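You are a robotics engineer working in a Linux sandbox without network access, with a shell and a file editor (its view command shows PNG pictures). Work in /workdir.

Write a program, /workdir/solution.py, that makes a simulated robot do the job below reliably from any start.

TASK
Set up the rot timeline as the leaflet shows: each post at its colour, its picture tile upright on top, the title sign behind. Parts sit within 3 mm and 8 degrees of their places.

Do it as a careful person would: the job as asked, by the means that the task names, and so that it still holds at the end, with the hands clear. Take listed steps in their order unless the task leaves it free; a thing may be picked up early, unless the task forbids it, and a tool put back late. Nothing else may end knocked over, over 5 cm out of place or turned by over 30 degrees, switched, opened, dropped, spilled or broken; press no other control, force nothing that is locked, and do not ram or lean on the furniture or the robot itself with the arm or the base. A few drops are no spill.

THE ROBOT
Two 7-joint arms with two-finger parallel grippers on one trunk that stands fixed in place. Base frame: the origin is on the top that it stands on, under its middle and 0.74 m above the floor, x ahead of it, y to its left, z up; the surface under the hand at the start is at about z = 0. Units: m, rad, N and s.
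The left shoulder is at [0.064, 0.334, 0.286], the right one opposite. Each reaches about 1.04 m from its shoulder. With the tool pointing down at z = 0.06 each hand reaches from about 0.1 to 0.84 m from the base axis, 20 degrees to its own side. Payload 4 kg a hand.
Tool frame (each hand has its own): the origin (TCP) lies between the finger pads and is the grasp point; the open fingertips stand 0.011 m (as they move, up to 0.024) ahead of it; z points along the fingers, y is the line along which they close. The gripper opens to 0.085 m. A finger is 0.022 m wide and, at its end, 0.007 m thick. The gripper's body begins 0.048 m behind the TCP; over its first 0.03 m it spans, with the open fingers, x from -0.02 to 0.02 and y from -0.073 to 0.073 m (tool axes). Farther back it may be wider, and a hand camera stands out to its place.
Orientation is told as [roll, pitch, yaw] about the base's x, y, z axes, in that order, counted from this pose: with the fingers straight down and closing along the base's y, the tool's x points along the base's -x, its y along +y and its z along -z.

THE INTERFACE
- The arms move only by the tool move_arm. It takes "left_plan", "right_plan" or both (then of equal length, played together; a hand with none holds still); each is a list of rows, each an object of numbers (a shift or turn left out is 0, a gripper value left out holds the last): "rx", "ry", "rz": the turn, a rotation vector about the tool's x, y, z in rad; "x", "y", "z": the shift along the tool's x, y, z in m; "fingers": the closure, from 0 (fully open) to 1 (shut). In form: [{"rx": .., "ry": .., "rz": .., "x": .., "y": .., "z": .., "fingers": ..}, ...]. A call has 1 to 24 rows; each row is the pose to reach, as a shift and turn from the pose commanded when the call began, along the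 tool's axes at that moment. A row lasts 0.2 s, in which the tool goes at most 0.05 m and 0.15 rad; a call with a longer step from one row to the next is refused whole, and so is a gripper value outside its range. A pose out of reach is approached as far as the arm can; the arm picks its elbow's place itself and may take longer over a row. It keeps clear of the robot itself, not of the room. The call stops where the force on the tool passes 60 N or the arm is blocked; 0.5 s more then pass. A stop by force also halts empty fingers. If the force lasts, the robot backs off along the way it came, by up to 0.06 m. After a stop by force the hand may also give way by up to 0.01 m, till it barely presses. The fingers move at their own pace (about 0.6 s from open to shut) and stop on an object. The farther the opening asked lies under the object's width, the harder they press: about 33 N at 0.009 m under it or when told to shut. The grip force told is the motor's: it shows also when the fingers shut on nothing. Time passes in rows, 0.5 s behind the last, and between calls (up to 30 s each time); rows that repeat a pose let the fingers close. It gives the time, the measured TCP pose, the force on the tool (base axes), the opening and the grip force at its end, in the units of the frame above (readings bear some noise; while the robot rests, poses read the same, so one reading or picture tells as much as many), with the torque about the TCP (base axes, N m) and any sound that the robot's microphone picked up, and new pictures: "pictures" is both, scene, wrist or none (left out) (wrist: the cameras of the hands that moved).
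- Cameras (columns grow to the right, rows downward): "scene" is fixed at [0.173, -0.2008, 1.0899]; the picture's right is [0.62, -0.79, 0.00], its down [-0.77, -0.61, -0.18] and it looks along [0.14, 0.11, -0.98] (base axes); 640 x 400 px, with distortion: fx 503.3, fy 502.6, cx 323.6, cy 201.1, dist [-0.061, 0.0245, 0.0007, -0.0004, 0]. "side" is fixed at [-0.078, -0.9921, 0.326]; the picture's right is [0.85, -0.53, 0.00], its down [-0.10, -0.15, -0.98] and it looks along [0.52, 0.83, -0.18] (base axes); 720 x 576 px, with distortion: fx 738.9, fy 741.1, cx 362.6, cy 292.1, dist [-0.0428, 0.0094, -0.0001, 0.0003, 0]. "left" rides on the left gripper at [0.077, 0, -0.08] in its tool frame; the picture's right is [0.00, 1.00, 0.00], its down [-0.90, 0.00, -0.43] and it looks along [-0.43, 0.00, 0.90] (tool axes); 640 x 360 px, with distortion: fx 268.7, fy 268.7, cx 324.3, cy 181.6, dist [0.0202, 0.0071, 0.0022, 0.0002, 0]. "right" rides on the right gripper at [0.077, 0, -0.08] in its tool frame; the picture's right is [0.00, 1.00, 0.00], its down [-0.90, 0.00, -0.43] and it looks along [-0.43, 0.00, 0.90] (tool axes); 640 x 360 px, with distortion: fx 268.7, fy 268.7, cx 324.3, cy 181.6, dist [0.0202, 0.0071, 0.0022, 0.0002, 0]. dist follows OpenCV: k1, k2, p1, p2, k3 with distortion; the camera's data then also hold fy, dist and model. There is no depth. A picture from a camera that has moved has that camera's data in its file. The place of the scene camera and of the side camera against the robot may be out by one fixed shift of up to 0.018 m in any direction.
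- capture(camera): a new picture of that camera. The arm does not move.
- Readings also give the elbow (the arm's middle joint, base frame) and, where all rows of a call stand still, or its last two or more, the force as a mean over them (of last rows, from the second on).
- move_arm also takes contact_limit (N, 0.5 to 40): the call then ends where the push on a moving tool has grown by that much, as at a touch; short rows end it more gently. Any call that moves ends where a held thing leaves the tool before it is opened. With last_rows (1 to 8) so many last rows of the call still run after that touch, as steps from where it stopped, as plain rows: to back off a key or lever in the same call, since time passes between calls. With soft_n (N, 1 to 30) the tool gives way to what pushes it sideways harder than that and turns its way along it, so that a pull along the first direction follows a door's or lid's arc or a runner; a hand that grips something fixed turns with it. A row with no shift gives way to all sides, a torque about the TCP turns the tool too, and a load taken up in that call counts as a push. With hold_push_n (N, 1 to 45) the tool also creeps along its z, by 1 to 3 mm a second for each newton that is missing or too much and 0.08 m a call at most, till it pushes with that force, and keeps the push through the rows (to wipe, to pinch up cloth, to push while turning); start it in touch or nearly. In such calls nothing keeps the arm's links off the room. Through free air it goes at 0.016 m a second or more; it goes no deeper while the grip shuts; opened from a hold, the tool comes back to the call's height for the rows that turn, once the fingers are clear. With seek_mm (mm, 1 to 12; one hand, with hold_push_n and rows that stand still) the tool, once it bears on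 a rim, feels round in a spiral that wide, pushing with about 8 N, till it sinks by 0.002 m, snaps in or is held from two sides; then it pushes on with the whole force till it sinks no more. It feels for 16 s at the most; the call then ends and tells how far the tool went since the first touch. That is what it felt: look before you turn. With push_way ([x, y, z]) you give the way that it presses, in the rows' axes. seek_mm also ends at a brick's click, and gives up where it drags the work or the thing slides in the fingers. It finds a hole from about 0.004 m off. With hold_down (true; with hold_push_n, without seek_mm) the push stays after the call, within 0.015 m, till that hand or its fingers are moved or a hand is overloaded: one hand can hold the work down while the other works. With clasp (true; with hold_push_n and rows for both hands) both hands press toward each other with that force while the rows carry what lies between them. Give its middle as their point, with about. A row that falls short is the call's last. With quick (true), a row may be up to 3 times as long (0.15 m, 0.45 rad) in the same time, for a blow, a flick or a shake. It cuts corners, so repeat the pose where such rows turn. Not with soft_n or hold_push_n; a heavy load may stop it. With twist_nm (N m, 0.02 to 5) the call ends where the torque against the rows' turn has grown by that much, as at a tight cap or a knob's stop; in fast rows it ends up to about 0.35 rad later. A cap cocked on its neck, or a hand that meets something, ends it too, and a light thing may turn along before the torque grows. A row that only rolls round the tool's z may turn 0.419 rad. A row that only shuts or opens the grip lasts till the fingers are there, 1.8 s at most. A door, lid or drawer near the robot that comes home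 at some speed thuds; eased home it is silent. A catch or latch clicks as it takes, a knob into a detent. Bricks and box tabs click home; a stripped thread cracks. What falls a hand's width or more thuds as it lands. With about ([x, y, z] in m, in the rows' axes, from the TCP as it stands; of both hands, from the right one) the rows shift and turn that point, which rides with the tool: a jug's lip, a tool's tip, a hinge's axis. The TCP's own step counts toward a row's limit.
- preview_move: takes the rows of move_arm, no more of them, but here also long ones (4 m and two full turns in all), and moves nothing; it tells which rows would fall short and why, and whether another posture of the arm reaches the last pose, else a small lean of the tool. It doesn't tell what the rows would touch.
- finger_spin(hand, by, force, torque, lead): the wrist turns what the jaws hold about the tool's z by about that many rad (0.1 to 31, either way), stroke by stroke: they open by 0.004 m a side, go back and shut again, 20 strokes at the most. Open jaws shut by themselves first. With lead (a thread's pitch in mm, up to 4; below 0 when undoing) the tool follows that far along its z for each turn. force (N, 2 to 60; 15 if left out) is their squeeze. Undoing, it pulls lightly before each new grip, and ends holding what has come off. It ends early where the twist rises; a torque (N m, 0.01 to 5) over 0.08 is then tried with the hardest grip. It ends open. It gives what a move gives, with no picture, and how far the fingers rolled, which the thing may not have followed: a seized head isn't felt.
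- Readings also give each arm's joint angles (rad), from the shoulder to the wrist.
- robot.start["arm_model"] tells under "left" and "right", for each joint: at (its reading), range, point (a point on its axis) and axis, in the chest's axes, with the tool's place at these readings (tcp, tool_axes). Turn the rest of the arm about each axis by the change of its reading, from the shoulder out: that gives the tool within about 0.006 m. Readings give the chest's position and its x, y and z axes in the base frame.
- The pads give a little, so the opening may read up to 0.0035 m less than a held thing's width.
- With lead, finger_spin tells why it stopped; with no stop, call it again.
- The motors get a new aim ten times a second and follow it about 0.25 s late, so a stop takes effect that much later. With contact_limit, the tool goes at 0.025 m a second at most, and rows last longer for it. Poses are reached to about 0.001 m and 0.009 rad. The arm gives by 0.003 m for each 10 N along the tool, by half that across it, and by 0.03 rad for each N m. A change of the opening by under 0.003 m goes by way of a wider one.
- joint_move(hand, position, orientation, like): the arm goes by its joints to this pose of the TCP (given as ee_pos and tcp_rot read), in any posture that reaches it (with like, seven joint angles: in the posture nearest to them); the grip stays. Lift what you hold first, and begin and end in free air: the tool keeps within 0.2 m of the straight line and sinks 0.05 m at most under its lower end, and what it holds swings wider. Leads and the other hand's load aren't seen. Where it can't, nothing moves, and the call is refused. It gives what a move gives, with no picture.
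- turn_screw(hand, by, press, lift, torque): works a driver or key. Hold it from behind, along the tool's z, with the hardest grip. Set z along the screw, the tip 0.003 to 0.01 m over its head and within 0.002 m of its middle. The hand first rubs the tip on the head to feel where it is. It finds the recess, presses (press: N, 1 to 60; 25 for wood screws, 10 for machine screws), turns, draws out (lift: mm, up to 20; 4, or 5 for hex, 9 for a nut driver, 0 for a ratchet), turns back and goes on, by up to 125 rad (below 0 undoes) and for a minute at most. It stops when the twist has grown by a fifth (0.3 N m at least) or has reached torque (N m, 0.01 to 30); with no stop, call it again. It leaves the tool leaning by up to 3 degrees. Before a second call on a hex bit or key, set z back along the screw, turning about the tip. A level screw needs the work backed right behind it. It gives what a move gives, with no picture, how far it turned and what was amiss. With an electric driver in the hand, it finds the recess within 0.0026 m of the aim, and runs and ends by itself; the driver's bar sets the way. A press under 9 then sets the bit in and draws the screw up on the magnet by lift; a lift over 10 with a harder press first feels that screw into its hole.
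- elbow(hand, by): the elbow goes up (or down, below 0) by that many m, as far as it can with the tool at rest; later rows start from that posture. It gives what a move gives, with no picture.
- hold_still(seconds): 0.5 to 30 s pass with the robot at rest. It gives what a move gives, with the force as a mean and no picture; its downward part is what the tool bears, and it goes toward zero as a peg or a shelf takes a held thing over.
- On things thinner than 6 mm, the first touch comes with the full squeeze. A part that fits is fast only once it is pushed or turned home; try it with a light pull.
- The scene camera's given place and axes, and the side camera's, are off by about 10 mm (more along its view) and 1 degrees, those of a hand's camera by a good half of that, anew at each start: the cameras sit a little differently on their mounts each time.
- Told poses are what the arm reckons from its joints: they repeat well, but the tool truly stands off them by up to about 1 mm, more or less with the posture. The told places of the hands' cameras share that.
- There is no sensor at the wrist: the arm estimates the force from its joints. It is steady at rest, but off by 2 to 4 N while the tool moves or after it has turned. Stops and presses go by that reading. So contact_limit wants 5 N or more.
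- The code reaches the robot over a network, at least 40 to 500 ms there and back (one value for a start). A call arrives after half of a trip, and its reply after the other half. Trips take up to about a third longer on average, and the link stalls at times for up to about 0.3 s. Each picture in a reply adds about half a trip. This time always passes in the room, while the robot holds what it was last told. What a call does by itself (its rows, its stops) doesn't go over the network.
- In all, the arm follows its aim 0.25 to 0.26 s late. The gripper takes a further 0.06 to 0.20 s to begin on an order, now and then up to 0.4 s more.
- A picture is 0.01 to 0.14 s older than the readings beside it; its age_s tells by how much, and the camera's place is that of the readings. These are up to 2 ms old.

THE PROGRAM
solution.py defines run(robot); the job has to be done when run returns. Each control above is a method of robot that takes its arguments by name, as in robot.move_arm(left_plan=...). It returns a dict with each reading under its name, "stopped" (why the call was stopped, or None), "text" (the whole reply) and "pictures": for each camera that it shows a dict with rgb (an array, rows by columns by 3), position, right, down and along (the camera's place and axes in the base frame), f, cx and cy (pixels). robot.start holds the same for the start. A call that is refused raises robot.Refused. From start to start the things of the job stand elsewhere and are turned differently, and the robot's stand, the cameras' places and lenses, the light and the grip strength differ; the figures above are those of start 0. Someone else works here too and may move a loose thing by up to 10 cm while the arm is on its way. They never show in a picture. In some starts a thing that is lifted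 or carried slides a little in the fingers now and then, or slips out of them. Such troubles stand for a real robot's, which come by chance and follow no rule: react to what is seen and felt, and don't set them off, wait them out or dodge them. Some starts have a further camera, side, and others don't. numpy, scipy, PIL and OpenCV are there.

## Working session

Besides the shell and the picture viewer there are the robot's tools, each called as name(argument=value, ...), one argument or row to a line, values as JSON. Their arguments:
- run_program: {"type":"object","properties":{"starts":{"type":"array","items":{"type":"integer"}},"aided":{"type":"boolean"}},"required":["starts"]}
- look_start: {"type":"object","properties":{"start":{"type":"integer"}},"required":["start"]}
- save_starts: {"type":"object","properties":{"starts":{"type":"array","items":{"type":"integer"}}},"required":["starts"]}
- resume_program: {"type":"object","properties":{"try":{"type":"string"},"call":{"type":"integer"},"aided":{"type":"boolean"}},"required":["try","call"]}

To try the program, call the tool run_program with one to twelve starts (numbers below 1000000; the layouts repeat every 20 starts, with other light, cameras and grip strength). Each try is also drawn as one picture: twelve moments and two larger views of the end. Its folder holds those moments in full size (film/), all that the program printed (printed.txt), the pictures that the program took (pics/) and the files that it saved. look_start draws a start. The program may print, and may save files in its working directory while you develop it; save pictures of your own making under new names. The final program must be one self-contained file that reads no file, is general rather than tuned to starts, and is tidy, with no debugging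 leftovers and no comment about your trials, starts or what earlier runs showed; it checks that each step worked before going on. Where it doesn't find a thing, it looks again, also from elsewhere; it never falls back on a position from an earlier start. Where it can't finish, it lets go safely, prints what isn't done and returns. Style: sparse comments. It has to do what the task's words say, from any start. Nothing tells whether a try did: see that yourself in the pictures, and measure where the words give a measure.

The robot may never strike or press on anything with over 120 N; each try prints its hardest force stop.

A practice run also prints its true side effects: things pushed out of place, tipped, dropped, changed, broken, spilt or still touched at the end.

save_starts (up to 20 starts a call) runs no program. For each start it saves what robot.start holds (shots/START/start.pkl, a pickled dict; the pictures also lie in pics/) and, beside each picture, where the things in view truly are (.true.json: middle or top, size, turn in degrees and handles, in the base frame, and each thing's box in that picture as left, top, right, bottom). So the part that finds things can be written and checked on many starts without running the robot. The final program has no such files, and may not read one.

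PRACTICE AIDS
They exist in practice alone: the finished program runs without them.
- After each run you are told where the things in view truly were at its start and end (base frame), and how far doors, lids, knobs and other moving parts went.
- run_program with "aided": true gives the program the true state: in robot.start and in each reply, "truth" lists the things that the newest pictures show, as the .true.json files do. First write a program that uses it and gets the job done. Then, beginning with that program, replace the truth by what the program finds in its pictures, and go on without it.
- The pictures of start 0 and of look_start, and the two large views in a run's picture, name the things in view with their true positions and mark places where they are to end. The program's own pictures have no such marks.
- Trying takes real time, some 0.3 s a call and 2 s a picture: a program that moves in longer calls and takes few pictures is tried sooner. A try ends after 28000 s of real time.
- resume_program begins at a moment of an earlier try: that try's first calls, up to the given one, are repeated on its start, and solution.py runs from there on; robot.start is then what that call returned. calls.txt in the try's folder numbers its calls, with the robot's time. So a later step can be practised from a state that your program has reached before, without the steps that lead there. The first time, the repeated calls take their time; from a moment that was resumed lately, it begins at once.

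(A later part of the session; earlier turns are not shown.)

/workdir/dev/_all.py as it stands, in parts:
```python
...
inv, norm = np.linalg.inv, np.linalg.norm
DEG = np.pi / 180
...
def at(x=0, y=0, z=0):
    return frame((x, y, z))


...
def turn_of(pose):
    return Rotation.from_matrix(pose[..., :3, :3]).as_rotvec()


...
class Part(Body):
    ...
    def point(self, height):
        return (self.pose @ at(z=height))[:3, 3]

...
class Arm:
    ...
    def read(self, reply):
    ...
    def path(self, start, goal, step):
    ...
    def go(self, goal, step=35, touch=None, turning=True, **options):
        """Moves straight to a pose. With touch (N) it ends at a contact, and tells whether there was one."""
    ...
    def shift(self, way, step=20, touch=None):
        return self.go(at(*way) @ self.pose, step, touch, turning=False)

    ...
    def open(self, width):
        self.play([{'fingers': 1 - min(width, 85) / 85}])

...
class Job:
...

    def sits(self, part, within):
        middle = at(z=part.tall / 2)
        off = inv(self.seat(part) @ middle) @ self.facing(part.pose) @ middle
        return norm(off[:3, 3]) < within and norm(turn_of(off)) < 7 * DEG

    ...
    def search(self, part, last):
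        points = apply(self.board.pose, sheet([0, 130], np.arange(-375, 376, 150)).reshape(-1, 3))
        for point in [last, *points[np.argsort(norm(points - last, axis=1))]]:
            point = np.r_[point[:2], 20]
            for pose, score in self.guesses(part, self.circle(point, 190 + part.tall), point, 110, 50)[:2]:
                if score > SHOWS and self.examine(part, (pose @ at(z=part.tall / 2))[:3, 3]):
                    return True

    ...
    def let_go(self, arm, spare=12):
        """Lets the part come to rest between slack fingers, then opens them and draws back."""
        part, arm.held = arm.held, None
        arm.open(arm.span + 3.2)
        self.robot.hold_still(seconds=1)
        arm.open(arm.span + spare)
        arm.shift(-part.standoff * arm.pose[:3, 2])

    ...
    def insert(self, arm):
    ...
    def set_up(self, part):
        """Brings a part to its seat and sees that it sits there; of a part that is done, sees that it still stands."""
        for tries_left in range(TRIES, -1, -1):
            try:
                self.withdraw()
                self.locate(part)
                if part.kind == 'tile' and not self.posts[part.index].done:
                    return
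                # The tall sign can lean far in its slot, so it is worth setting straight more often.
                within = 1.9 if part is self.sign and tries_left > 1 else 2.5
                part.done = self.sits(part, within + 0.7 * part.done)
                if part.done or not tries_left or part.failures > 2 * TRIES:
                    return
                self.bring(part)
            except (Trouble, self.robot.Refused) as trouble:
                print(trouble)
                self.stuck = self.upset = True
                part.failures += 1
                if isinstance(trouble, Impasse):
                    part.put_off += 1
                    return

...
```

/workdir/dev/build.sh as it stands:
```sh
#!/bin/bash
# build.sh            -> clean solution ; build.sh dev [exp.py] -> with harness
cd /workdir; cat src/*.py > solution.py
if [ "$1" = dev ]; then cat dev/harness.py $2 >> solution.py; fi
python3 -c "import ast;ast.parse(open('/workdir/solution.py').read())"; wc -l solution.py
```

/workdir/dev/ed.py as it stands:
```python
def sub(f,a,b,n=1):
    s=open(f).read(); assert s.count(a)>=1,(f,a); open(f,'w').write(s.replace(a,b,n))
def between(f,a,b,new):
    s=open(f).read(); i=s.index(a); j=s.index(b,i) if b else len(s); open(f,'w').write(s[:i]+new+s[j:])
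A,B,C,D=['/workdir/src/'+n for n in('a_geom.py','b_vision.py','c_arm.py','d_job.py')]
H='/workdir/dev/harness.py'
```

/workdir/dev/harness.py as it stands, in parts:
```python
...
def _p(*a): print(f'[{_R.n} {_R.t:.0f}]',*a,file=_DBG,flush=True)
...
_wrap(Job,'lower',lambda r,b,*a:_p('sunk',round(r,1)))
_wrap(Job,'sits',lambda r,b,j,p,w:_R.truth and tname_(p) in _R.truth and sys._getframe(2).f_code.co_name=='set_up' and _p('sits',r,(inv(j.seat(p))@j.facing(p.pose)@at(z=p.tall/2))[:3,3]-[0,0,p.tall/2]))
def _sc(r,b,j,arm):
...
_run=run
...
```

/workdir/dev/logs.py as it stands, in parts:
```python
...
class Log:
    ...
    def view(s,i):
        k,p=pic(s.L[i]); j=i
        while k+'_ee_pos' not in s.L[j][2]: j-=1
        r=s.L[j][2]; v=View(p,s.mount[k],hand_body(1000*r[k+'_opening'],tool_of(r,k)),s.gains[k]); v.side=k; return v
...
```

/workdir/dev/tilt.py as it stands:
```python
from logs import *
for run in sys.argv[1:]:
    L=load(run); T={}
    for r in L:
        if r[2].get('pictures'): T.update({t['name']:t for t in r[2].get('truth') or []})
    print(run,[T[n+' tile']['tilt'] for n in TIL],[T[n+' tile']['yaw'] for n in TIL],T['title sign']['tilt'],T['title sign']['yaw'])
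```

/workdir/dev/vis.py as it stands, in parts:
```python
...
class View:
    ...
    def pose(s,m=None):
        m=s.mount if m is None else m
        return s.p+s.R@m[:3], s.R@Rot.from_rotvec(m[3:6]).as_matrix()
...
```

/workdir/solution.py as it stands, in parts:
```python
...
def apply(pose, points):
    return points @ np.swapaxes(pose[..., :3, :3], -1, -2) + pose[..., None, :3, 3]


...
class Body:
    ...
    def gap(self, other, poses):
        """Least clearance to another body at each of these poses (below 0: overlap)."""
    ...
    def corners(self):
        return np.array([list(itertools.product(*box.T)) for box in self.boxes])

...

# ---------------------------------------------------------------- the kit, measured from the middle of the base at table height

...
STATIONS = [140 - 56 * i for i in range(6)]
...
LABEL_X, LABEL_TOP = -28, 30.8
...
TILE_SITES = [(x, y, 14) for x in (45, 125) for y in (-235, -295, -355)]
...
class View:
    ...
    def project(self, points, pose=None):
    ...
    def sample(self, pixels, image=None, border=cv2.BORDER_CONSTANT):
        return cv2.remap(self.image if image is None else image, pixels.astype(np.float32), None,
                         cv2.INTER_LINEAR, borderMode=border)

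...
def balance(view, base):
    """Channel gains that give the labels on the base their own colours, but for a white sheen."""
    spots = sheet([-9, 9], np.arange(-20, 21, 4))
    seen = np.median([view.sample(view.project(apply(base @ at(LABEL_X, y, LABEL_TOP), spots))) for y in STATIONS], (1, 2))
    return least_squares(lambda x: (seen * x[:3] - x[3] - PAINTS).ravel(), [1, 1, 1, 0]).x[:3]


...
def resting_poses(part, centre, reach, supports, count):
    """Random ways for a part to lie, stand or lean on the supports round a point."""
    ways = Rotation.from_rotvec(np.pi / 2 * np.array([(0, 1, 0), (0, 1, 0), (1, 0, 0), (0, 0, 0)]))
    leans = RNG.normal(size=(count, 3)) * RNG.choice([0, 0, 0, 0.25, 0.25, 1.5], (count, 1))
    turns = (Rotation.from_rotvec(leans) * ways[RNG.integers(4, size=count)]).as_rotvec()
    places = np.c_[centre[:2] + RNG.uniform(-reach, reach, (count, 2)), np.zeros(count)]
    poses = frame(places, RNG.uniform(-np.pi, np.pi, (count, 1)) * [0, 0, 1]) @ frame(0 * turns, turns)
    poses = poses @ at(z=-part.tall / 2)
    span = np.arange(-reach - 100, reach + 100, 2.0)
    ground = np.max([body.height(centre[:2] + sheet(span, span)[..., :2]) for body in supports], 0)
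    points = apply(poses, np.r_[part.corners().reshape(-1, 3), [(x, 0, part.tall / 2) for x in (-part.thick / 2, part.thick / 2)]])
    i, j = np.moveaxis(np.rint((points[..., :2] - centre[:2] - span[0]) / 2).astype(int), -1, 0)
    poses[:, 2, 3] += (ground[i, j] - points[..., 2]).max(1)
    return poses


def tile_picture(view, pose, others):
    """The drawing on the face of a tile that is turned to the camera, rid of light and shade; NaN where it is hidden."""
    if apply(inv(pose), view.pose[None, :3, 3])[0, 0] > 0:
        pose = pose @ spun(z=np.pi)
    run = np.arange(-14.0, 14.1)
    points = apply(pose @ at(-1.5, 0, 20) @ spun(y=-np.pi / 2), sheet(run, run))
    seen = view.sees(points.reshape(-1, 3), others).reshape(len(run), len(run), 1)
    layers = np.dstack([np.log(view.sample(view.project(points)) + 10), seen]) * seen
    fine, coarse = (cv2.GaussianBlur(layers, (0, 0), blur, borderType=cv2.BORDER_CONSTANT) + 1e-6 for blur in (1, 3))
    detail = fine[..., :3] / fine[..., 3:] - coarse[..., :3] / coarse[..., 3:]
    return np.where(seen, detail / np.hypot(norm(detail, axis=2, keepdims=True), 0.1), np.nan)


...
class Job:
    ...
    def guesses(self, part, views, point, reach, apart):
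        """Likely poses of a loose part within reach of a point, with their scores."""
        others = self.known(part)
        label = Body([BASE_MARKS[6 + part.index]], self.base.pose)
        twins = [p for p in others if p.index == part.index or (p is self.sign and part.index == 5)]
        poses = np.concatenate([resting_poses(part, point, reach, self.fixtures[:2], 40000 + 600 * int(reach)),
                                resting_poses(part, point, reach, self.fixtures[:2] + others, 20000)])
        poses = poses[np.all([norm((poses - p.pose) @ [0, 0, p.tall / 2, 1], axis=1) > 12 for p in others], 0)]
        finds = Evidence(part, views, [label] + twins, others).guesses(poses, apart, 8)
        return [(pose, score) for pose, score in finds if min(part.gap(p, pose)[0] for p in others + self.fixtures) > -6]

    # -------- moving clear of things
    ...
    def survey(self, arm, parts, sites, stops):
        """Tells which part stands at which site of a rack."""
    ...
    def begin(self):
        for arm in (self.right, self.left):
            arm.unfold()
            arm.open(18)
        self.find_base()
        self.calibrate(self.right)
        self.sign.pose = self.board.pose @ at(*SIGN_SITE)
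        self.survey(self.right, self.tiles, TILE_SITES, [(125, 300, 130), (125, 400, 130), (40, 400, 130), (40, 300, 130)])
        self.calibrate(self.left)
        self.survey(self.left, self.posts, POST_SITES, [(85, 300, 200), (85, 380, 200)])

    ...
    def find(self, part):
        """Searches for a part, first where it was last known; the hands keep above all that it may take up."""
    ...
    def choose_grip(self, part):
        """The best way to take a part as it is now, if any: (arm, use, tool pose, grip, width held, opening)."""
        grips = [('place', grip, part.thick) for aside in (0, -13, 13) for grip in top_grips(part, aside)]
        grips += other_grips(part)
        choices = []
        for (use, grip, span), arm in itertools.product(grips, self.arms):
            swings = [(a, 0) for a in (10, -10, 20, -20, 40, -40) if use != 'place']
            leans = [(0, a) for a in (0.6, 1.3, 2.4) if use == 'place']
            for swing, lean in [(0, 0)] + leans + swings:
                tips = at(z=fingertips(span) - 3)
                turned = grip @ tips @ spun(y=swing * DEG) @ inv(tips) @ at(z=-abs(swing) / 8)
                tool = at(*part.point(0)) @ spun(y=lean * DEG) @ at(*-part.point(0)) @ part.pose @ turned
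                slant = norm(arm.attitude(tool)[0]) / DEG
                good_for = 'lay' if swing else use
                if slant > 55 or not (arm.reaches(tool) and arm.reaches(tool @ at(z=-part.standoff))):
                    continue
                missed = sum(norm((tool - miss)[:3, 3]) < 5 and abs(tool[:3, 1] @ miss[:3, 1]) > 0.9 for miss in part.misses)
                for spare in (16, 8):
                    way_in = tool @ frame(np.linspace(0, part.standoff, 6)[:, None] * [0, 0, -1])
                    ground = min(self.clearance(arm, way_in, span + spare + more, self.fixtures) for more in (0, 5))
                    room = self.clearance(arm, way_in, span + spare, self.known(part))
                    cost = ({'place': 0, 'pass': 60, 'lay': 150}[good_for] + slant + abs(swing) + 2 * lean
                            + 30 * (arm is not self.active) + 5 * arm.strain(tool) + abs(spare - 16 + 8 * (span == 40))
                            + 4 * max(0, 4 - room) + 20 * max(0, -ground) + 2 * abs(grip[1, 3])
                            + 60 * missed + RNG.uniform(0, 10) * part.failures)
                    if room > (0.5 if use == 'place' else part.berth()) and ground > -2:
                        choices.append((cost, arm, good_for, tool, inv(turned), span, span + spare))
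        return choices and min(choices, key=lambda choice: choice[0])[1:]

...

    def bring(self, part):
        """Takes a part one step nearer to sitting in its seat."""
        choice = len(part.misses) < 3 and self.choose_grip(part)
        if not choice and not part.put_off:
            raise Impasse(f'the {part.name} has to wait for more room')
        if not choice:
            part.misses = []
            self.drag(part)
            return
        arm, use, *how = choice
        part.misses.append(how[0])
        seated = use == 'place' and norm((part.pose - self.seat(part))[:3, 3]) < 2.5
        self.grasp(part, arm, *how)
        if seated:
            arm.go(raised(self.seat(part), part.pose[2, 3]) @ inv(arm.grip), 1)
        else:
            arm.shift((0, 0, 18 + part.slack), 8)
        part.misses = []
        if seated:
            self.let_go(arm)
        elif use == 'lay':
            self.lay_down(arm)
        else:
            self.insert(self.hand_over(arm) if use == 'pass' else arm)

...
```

```bash
cd /workdir; grep -n "align blue tile" runs/018_start104/debug.txt | tail -4 | cut -c1-170;  grep -n "align purple tile" runs/014_start18/debug.txt | tail -3 | cut -c1-170; python3 - <<'E'
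import re,glob,numpy as np
rows=[]
for f in glob.glob('/workdir/runs/01[4-8]_*/debug.txt'):
    t=open(f).read().split('\n')
    for i,l in enumerate(t):
        m=re.search(r'sits True \[(.*?)\]',l)
        if m:
            al=[x for x in t[max(0,i-12):i] if ' align ' in x]
            if not al: continue
            a=re.search(r'align (\w+ \w+) q (\S+) \[(.*?)\] \[(.*?)\] true d=\[(.*?)\] yaw (\S+) tilt (\S+)',al[-1])
            if a: rows.append((a[1].split()[1],np.array(m[1].split(),float),np.array(a[4].split(),float),float(a[7]),np.array(a[5].split(),float)))
for k in ('post','tile','sign'):
    R=[r for r in rows if r[0]==k]; off=np.array([r[1] for r in R]); tr=np.array([r[2] for r in R]); d=np.array([r[4] for r in R])
    print(k,len(R),'off mean',off.mean(0).round(2),'sd',off.std(0).round(2),'max',abs(off).max(0),'turn sd',tr.std(0).round(2),'max',abs(tr).max(0),'meas err',d.mean(0).round(2),d.std(0).round(2))
    print('   tilted',[(r[3],r[2].tolist(),r[1].tolist()) for r in R if r[3]>2.5][:6])
E
```

```text
1537:[858 1558]    align blue tile q 0.69 [-0.05 -0.05 -0.09] [-0.1  -0.15  0.06] true d=[-0.7  -0.45 -0.69] yaw -90.0 tilt 0
1628:[880 1582]    align blue tile q 0.78 [-0.14  0.33 -0.21] [ 0.58  0.11 -0.19] true d=[-0.59 -0.64 -0.48] yaw -90.0 tilt 0
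1856:[987 1775]    align blue tile q 0.77 [-0.53  0.55  0.44] [-0.93 -4.49  0.69] true d=[ 0.11 -1.44 -0.86] yaw -90.0 tilt 5
2026:[1076 1900]    align blue tile q 0.81 [ 0.12 -0.06 -0.1 ] [ 0.03 -1.02  0.26] true d=[-0.75 -1.37 -0.75] yaw -90.0 tilt 5
857:[576 936]    align purple tile q 0.89 [-0.46  0.38  0.17] [-0.07  0.19 -0.01] true d=[-0.1  -1.3  -0.17] yaw -90.0 tilt 0
876:[589 956]    align purple tile q 0.87 [ 0.17 -0.39  0.02] [-0.23  0.1  -0.02] true d=[-0.06 -1.33 -0.39] yaw -90.0 tilt 1
891:[602 976]    align purple tile q 0.86 [-0.54  0.15  0.06] [-0.28 -2.64  0.23] true d=[-0.08 -0.43 -0.94] yaw -90.0 tilt 3
post 311 off mean [0.06 0.1  1.07] sd [0.55 0.58 0.45] max [2.03 3.09 2.14] turn sd [0.4  0.43 0.19] max [1.43 1.87 0.73] meas err [ 0.15 -0.29 -0.96] [0.63 0.84 0.4 ]
   tilted []
tile 454 off mean [ 0.44  0.4  -0.35] sd [0.6  0.73 0.49] max [2.21 2.48 2.17] turn sd [0.21 0.66 0.15] max [0.93 4.49 0.69] meas err [-0.18 -0.45 -0.7 ] [0.61 0.76 0.45]
   tilted [(3.0, [-0.28, -2.64, 0.23], [-0.95, 0.11, 0.03]), (5.0, [-0.93, -4.49, 0.69], [-1.67, 0.81, 0.05]), (5.0, [0.03, -1.02, 0.26], [-1.81, 0.73, -0.06]), (90.0, [-0.13, -0.31, -0.23], [0.84, 0.46, -0.42]), (90.0, [0.0, -0.81, 0.02], [0.7, 0.4, -0.84]), (90.0, [-0.04, -0.05, -0.0], [0.78, 0.5, -1.09])]
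sign 36 off mean [0.23 0.08 0.32] sd [1.13 0.31 0.59] max [2.18 0.76 1.59] turn sd [0.13 0.86 0.14] max [0.41 2.33 0.36] meas err [ 0.11 -0.2   0.14] [0.62 0.55 0.46]
   tilted []
```

```bash
cd /workdir && python3 - <<'E'
import sys; sys.path.insert(0,'dev')
from ed import *
sub(D,'''    def sits(self, part, within):''','''    def sits(self, part, within, degrees):''')
sub(D,'''norm(turn_of(off)) < 7 * DEG''','''norm(turn_of(off)) < degrees * DEG''')
sub(D,'''                # The tall sign can lean far in its slot, so it is worth setting straight more often.
                within = 1.9 if part is self.sign and tries_left > 1 else 2.5
                part.done = self.sits(part, within + 0.7 * part.done)
''','''                # Parts can lean in their slots, and are set straight as long as the sign is not in the way.
                strict = tries_left > 1 and (part is self.sign or not self.sign.done)
                within = 1.9 if strict and part is self.sign else 2.5
                part.done = self.sits(part, within + 0.7 * part.done, 4 if strict else 7)
''')
sub(H,"lambda r,b,j,p,w:","lambda r,b,j,p,*w:")
E
cat > dev/exp_lean.py <<'E'
def experiment(robot):
    """tips three seated tiles and one post before letting go"""
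    todo={'green tile','red tile','blue tile','purple post'}; let_go=Job.let_go
    def lean(job,arm,spare=12):
        part=arm.held
        if part.name in todo and spare==12:
            todo.remove(part.name); let_go(job,arm,spare); _p('LEAN',part.name)
            top=part.point(part.tall); x=job.base.pose[:3,0]
            P=at(*(top+x*(part.thick/2+12)-arm.pose[:3,3]+[0,0,20]))@arm.pose
            arm.go(at(z=25)@P); arm.open(0); arm.go(P,4); arm.shift(-x*(4.5+(3.2 if part.kind=='tile' else 5)),1); arm.shift((0,0,30),3)
            return
        let_go(job,arm,spare)
    Job.let_go=lean
    _run(robot)
E
dev/build.sh dev dev/exp_lean.py; awk 'length>120{print FILENAME": "FNR": "length}' src/*.py
```

```text
1430 solution.py
src/a_geom.py: 146: 128
src/b_vision.py: 186: 123
src/b_vision.py: 257: 131
src/b_vision.py: 264: 121
src/d_job.py: 92: 121
src/d_job.py: 269: 123
src/d_job.py: 372: 125
```

run_program(
  starts=[108,115],
  aided=true,
)

```text
start 108: the program ran to its end; ended at 705 s after 483 calls; force stops 0; side effects: none; picture: runs/019_start108/film.png
truly, at the start (base frame, m): green post middle [0.285, 0.235, 0.035], turned -90.0 degrees; apple core tile middle [0.365, -0.355, 0.034], turned -90.0 degrees; yellow post middle [0.285, 0.175, 0.042], turned -90.0 degrees; carton tile middle [0.285, -0.295, 0.034], turned -90.0 degrees; orange post middle [0.285, 0.295, 0.049], turned -90.0 degrees; shirt tile middle [0.365, -0.415, 0.034], turned -90.0 degrees; red post middle [0.365, 0.175, 0.056], turned -90.0 degrees; tin can tile middle [0.285, -0.355, 0.034], turned -90.0 degrees; purple post middle [0.365, 0.295, 0.063], turned -90.0 degrees; bottle tile middle [0.365, -0.295, 0.034], turned -90.0 degrees;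 blue post middle [0.365, 0.235, 0.07], turned -90.0 degrees; cracked cup tile middle [0.285, -0.415, 0.034], turned -90.0 degrees; title sign middle [0.437, -0.355, 0.08], turned -90.0 degrees; timeline leaflet middle [0.578, -0.059, 0.133], turned -90.0 degrees; timeline board middle [0.31, -0.06, 0.014], turned -90.0 degrees; red napkin middle [0.284, -0.6, 0.012], its own corners [[0.316, -0.626, 0.001], [0.272, -0.674, 0.021], [0.232, -0.636, 0.012], [0.36, -0.519, 0.001]], 33% lying open
truly, at the end (base frame, m): green post middle [0.241, 0.081, 0.04], turned -90.0 degrees; apple core tile middle [0.241, 0.081, 0.074], turned -90.0 degrees; yellow post middle [0.24, 0.025, 0.047], turned -90.0 degrees; carton tile middle [0.24, 0.024, 0.088], turned -90.0 degrees; orange post middle [0.24, -0.032, 0.054], turned -90.0 degrees; shirt tile middle [0.241, -0.032, 0.102], turned -90.0 degrees; red post middle [0.241, -0.088, 0.061], turned -90.0 degrees; tin can tile middle [0.241, -0.089, 0.116], turned -90.0 degrees; purple post middle [0.241, -0.144, 0.068], turned -90.0 degrees; bottle tile middle [0.241, -0.143, 0.13], turned -90.0 degrees; blue post middle [0.24, -0.2, 0.075], turned -91.0 degrees; cracked cup tile middle [0.239, -0.199, 0.144], turned -90.0 degrees; title sign middle [0.274, 0.045, 0.084], turned -90.0 degrees; orange t-shirt middle [0.254, 0.507, 0.03], its own corners (two of the hem, then the upper outer ends) [[0.286, 0.518, 0.009], [0.26, 0.525, 0.001], [0.196, 0.593, 0.001], [0.281, 0.407, 0.002]], the middle of its top edge [0.21, 0.49, 0.002], 22% lying open; red napkin middle [0.284, -0.6, 0.012], its own corners [[0.316, -0.626, 0.001], [0.272, -0.674, 0.021], [0.232, -0.636, 0.012], [0.36, -0.519, 0.001]], 33% lying open
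the timeline is set up
cpu 18 calls 483 time 705.2

start 115: the program ran to its end; ended at 801 s after 496 calls; force stops 0; side effects: none; picture: runs/019_start115/film.png
truly, at the start (base frame, m): green post middle [0.335, 0.185, 0.035], turned -90.0 degrees; apple core tile middle [0.415, -0.405, 0.034], turned -90.0 degrees; yellow post middle [0.335, 0.125, 0.042], turned -90.0 degrees; carton tile middle [0.335, -0.345, 0.034], turned -90.0 degrees; orange post middle [0.335, 0.245, 0.049], turned -90.0 degrees; shirt tile middle [0.415, -0.465, 0.034], turned -90.0 degrees; red post middle [0.415, 0.125, 0.056], turned -90.0 degrees; tin can tile middle [0.335, -0.405, 0.034], turned -90.0 degrees; purple post middle [0.415, 0.245, 0.063], turned -90.0 degrees; bottle tile middle [0.415, -0.345, 0.034], turned -90.0 degrees; blue post middle [0.415, 0.185, 0.07], turned -90.0 degrees; cracked cup tile middle [0.335, -0.465, 0.034], turned -90.0 degrees; title sign middle [0.487, -0.405, 0.08], turned -90.0 degrees; timeline leaflet middle [0.625, -0.11, 0.133], turned -90.0 degrees; timeline board middle [0.36, -0.11, 0.014], turned -90.0 degrees; timeline base middle [0.29, -0.11, 0.019], turned -90.0 degrees
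truly, at the end (base frame, m): green post middle [0.29, 0.03, 0.04], turned -90.0 degrees; apple core tile middle [0.29, 0.031, 0.074], turned -90.0 degrees; yellow post middle [0.29, -0.026, 0.047], turned -90.0 degrees; carton tile middle [0.29, -0.026, 0.088], turned -90.0 degrees; orange post middle [0.29, -0.082, 0.054], turned -89.0 degrees; shirt tile middle [0.29, -0.082, 0.102], turned -89.0 degrees; red post middle [0.29, -0.138, 0.061], turned -90.0 degrees; tin can tile middle [0.289, -0.138, 0.116], turned -90.0 degrees; purple post middle [0.29, -0.194, 0.068], turned -90.0 degrees; bottle tile middle [0.291, -0.193, 0.13], turned -90.0 degrees; blue post middle [0.29, -0.25, 0.075], turned -90.0 degrees; cracked cup tile middle [0.289, -0.249, 0.144], turned -90.0 degrees; title sign middle [0.321, -0.005, 0.084], turned -90.0 degrees; orange t-shirt middle [0.304, 0.457, 0.03], its own corners (two of the hem, then the upper outer ends) [[0.336, 0.468, 0.009], [0.31, 0.475, 0.001], [0.246, 0.543, 0.001], [0.331, 0.357, 0.002]], the middle of its top edge [0.26, 0.44, 0.002], 22% lying open; red napkin middle [0.334, -0.65, 0.012], its own corners [[0.366, -0.676, 0.001], [0.322, -0.724, 0.021], [0.282, -0.686, 0.012], [0.41, -0.569, 0.001]], 33% lying open
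the timeline is set up
cpu 20 calls 496 time 801.2
```

```bash
cd /workdir; for r in 108 115; do echo "--- $r"; grep -A22 "LEAN" runs/019_start$r/debug.txt | grep "LEAN\|align\|sits\|grip \|== bring" | cut -c1-150; grep "align title\|sits" runs/019_start$r/debug.txt | tail -2 | cut -c1-150; done; python3 dev/tilt.py 2>/dev/null; cd dev; python3 tilt.py 019_start108 019_start115
```

```text
--- 108
[180 276] LEAN purple post
[188 288]    align purple post q 0.85 [-0.04  0.6   1.12] [ 0.48 -0.05 -0.6 ] true d=[-0.14  0.27 -1.05] yaw -91.0 tilt 0
[188 288] sits True [-0.   -0.2   1.12]
[191 293]    align blue post q 0.97 [0.17 0.67 1.31] [ 0.28 -0.18 -0.07] true d=[-0.83  0.13 -1.31] yaw -90.0 tilt 0
[191 293] sits False [123.36 435.38  -3.64]
[191 293] == bring blue post 
[243 373] LEAN green tile
[251 385]    align green tile q 0.79 [-0.83 -0.1   0.71] [ 0.1  -1.54  0.15] true d=[-0.24  1.49 -1.49] yaw -90.0 tilt 2
[251 385] sits True [-0.58  0.41  0.7 ]
[338 504] LEAN red tile
[346 516]    align red tile q 0.71 [-0.1  -0.1  -0.06] [ 0.05 -0.41 -0.01] true d=[-0.04  0.36 -1.4 ] yaw -90.0 tilt 0
[346 516] sits True [ 0.92  0.13 -0.06]
[349 520]    align purple tile q 0.83 [0.23 0.47 0.52] [ 0.28  0.58 -0.12] true d=[ 0.34  0.4  -0.52] yaw -90.0 tilt 0
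[400 589] LEAN blue tile
[408 600]    align blue tile q 0.79 [-1.08  0.68  0.55] [ 0.19 -1.88  0.2 ] true d=[ 0.87  1.12 -1.39] yaw -90.0 tilt 3
[408 600] sits True [-1.12  0.85  0.54]
[473 677]    align title sign q 0.95 [0.23 0.22 0.05] [ 0.14 -0.07 -0.09] true d=[ 0.18  0.87 -0.36] yaw -90.0 tilt 0
[473 677] sits True [ 0.41 -0.02  1.15]
--- 115
[170 294] LEAN purple post
[178 307]    align purple post q 0.91 [-0.21  0.95  1.  ] [ 0.55  0.08 -0.1 ] true d=[ 1.11 -1.22 -0.85] yaw -90.0 tilt 0
[178 307] sits True [-0.1   0.3   0.99]
[181 312]    align blue post q 0.98 [-0.31  0.45  0.99] [ 0.5   0.41 -0.25] true d=[ 1.63 -1.09 -0.99] yaw -90.0 tilt 0
[181 312] sits False [125.07 434.94  -4.14]
[181 312] == bring blue post 
[234 401] LEAN green tile
[242 413]    align green tile q 0.82 [-0.1   0.29 -0.18] [-0.38 -2.45  0.38] true d=[-0.01 -0.3  -0.87] yaw -90.0 tilt 4
[242 413] sits True [-0.99  1.1  -0.21]
[245 418]    align yellow tile q 0.93 [0.52 0.29 0.24] [ 0.1  -0.47 -0.  ] true d=[ 0.38 -0.56 -0.24] yaw -90.0 tilt 0
[328 544] LEAN red tile
[336 556]    align red tile q 0.82 [-0.8   0.59  0.08] [-0.28 -3.05  0.23] true d=[ 0.3  -1.01 -0.96] yaw -90.0 tilt 5
[336 556] sits True [-1.04  0.63  0.05]
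[339 561]    align purple tile q 0.86 [0.33 0.48 0.33] [ 0.04  0.4  -0.03] true d=[ 0.34 -0.63 -0.33] yaw -90.0 tilt 0
[390 639] LEAN blue tile
[398 652]    align blue tile q 0.72 [-0.59  0.07  0.19] [-0.28 -2.46  0.24] true d=[ 0.51 -0.42 -1.11] yaw -90.0 tilt 4
[398 652] sits True [-0.96  0.65  0.17]
[486 777]    align title sign q 0.94 [0.08 0.06 0.06] [ 0.01 -0.02 -0.01] true d=[-0.41  0.21  0.13] yaw -90.0 tilt 1
[486 777] sits True [-1.21 -0.24  0.54]
019_start108 [0, 0, 0, 0, 0, 3] [-90.0, -90.0, -90.0, -90.0, -90.0, -90.0] 0 -90.0
019_start115 [0, 0, 0, 4, 0, 4] [-90.0, -90.0, -89.0, -90.0, -90.0, -90.0] 1 -90.0
```

```bash
cd /workdir && python3 - <<'E'
import sys; sys.path.insert(0,'dev')
from ed import *
sub(D,'''    def sits(self, part, within, degrees):''','''    def sits(self, part, within):''')
sub(D,'''norm(turn_of(off)) < degrees * DEG''','''norm(turn_of(off)) < 7 * DEG''')
sub(D,'''                # Parts can lean in their slots, and are set straight as long as the sign is not in the way.
                strict = tries_left > 1 and (part is self.sign or not self.sign.done)
                within = 1.9 if strict and part is self.sign else 2.5
                part.done = self.sits(part, within + 0.7 * part.done, 4 if strict else 7)
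''','''                # The tall sign can lean far in its slot, so it is worth setting straight more often.
                within = 1.9 if part is self.sign and tries_left > 1 else 2.5
                part.done = self.sits(part, within + 0.7 * part.done)
''')
sub(A,'''# ---------------------------------------------------------------- the kit, measured from the middle of the base at table height''',
 '''# ---------------------------------------------------------------- the kit, from the base's middle at table height''')
sub(B,'''    seen = np.median([view.sample(view.project(apply(base @ at(LABEL_X, y, LABEL_TOP), spots))) for y in STATIONS], (1, 2))
''','''    labels = [base @ at(LABEL_X, y, LABEL_TOP) for y in STATIONS]
    seen = np.median([view.sample(view.project(apply(label, spots))) for label in labels], (1, 2))
''')
sub(B,'''    points = apply(poses, np.r_[part.corners().reshape(-1, 3), [(x, 0, part.tall / 2) for x in (-part.thick / 2, part.thick / 2)]])
''','''    faces = [(x, 0, part.tall / 2) for x in (-part.thick / 2, part.thick / 2)]
    points = apply(poses, np.r_[part.corners().reshape(-1, 3), faces])
''')
sub(B,'''"""The drawing on the face of a tile that is turned to the camera, rid of light and shade; NaN where it is hidden."""''',
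 '''"""The drawing on the face that a tile turns to the camera, rid of light and shade; NaN where it is hidden."""''')
sub(D,'''        return [(pose, score) for pose, score in finds if min(part.gap(p, pose)[0] for p in others + self.fixtures) > -6]
''','''        return [find for find in finds if min(part.gap(body, find[0])[0] for body in others + self.fixtures) > -6]
''')
sub(D,'''        self.survey(self.right, self.tiles, TILE_SITES, [(125, 300, 130), (125, 400, 130), (40, 400, 130), (40, 300, 130)])
''','''        self.survey(self.right, self.tiles, TILE_SITES,
                    [(125, 300, 130), (125, 400, 130), (40, 400, 130), (40, 300, 130)])
''')
sub(D,'''                missed = sum(norm((tool - miss)[:3, 3]) < 5 and abs(tool[:3, 1] @ miss[:3, 1]) > 0.9 for miss in part.misses)
''','''                missed = sum(norm((tool - miss)[:3, 3]) < 5 and abs(tool[:3, 1] @ miss[:3, 1]) > 0.9
                             for miss in part.misses)
''')
sub(D,'''    def bring(self, part):''','''    def bring(self, part):''')
E
awk 'length>120{print FILENAME": "FNR": "length}' src/*.py; dev/build.sh; python3 -m pyflakes solution.py 2>&1 | head; grep -n "open(\|pickle\|truth\|start [0-9]" solution.py | grep -v "arm.open\|giver.open\|taker.open\|def open\|).open(" ; cp -r src /tmp/src_020; md5sum solution.py
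```

```text
1337 solution.py
python3.13: No module named pyflakes
31eb2d36874d61bb14ee4ff3ccbc280e  solution.py
```

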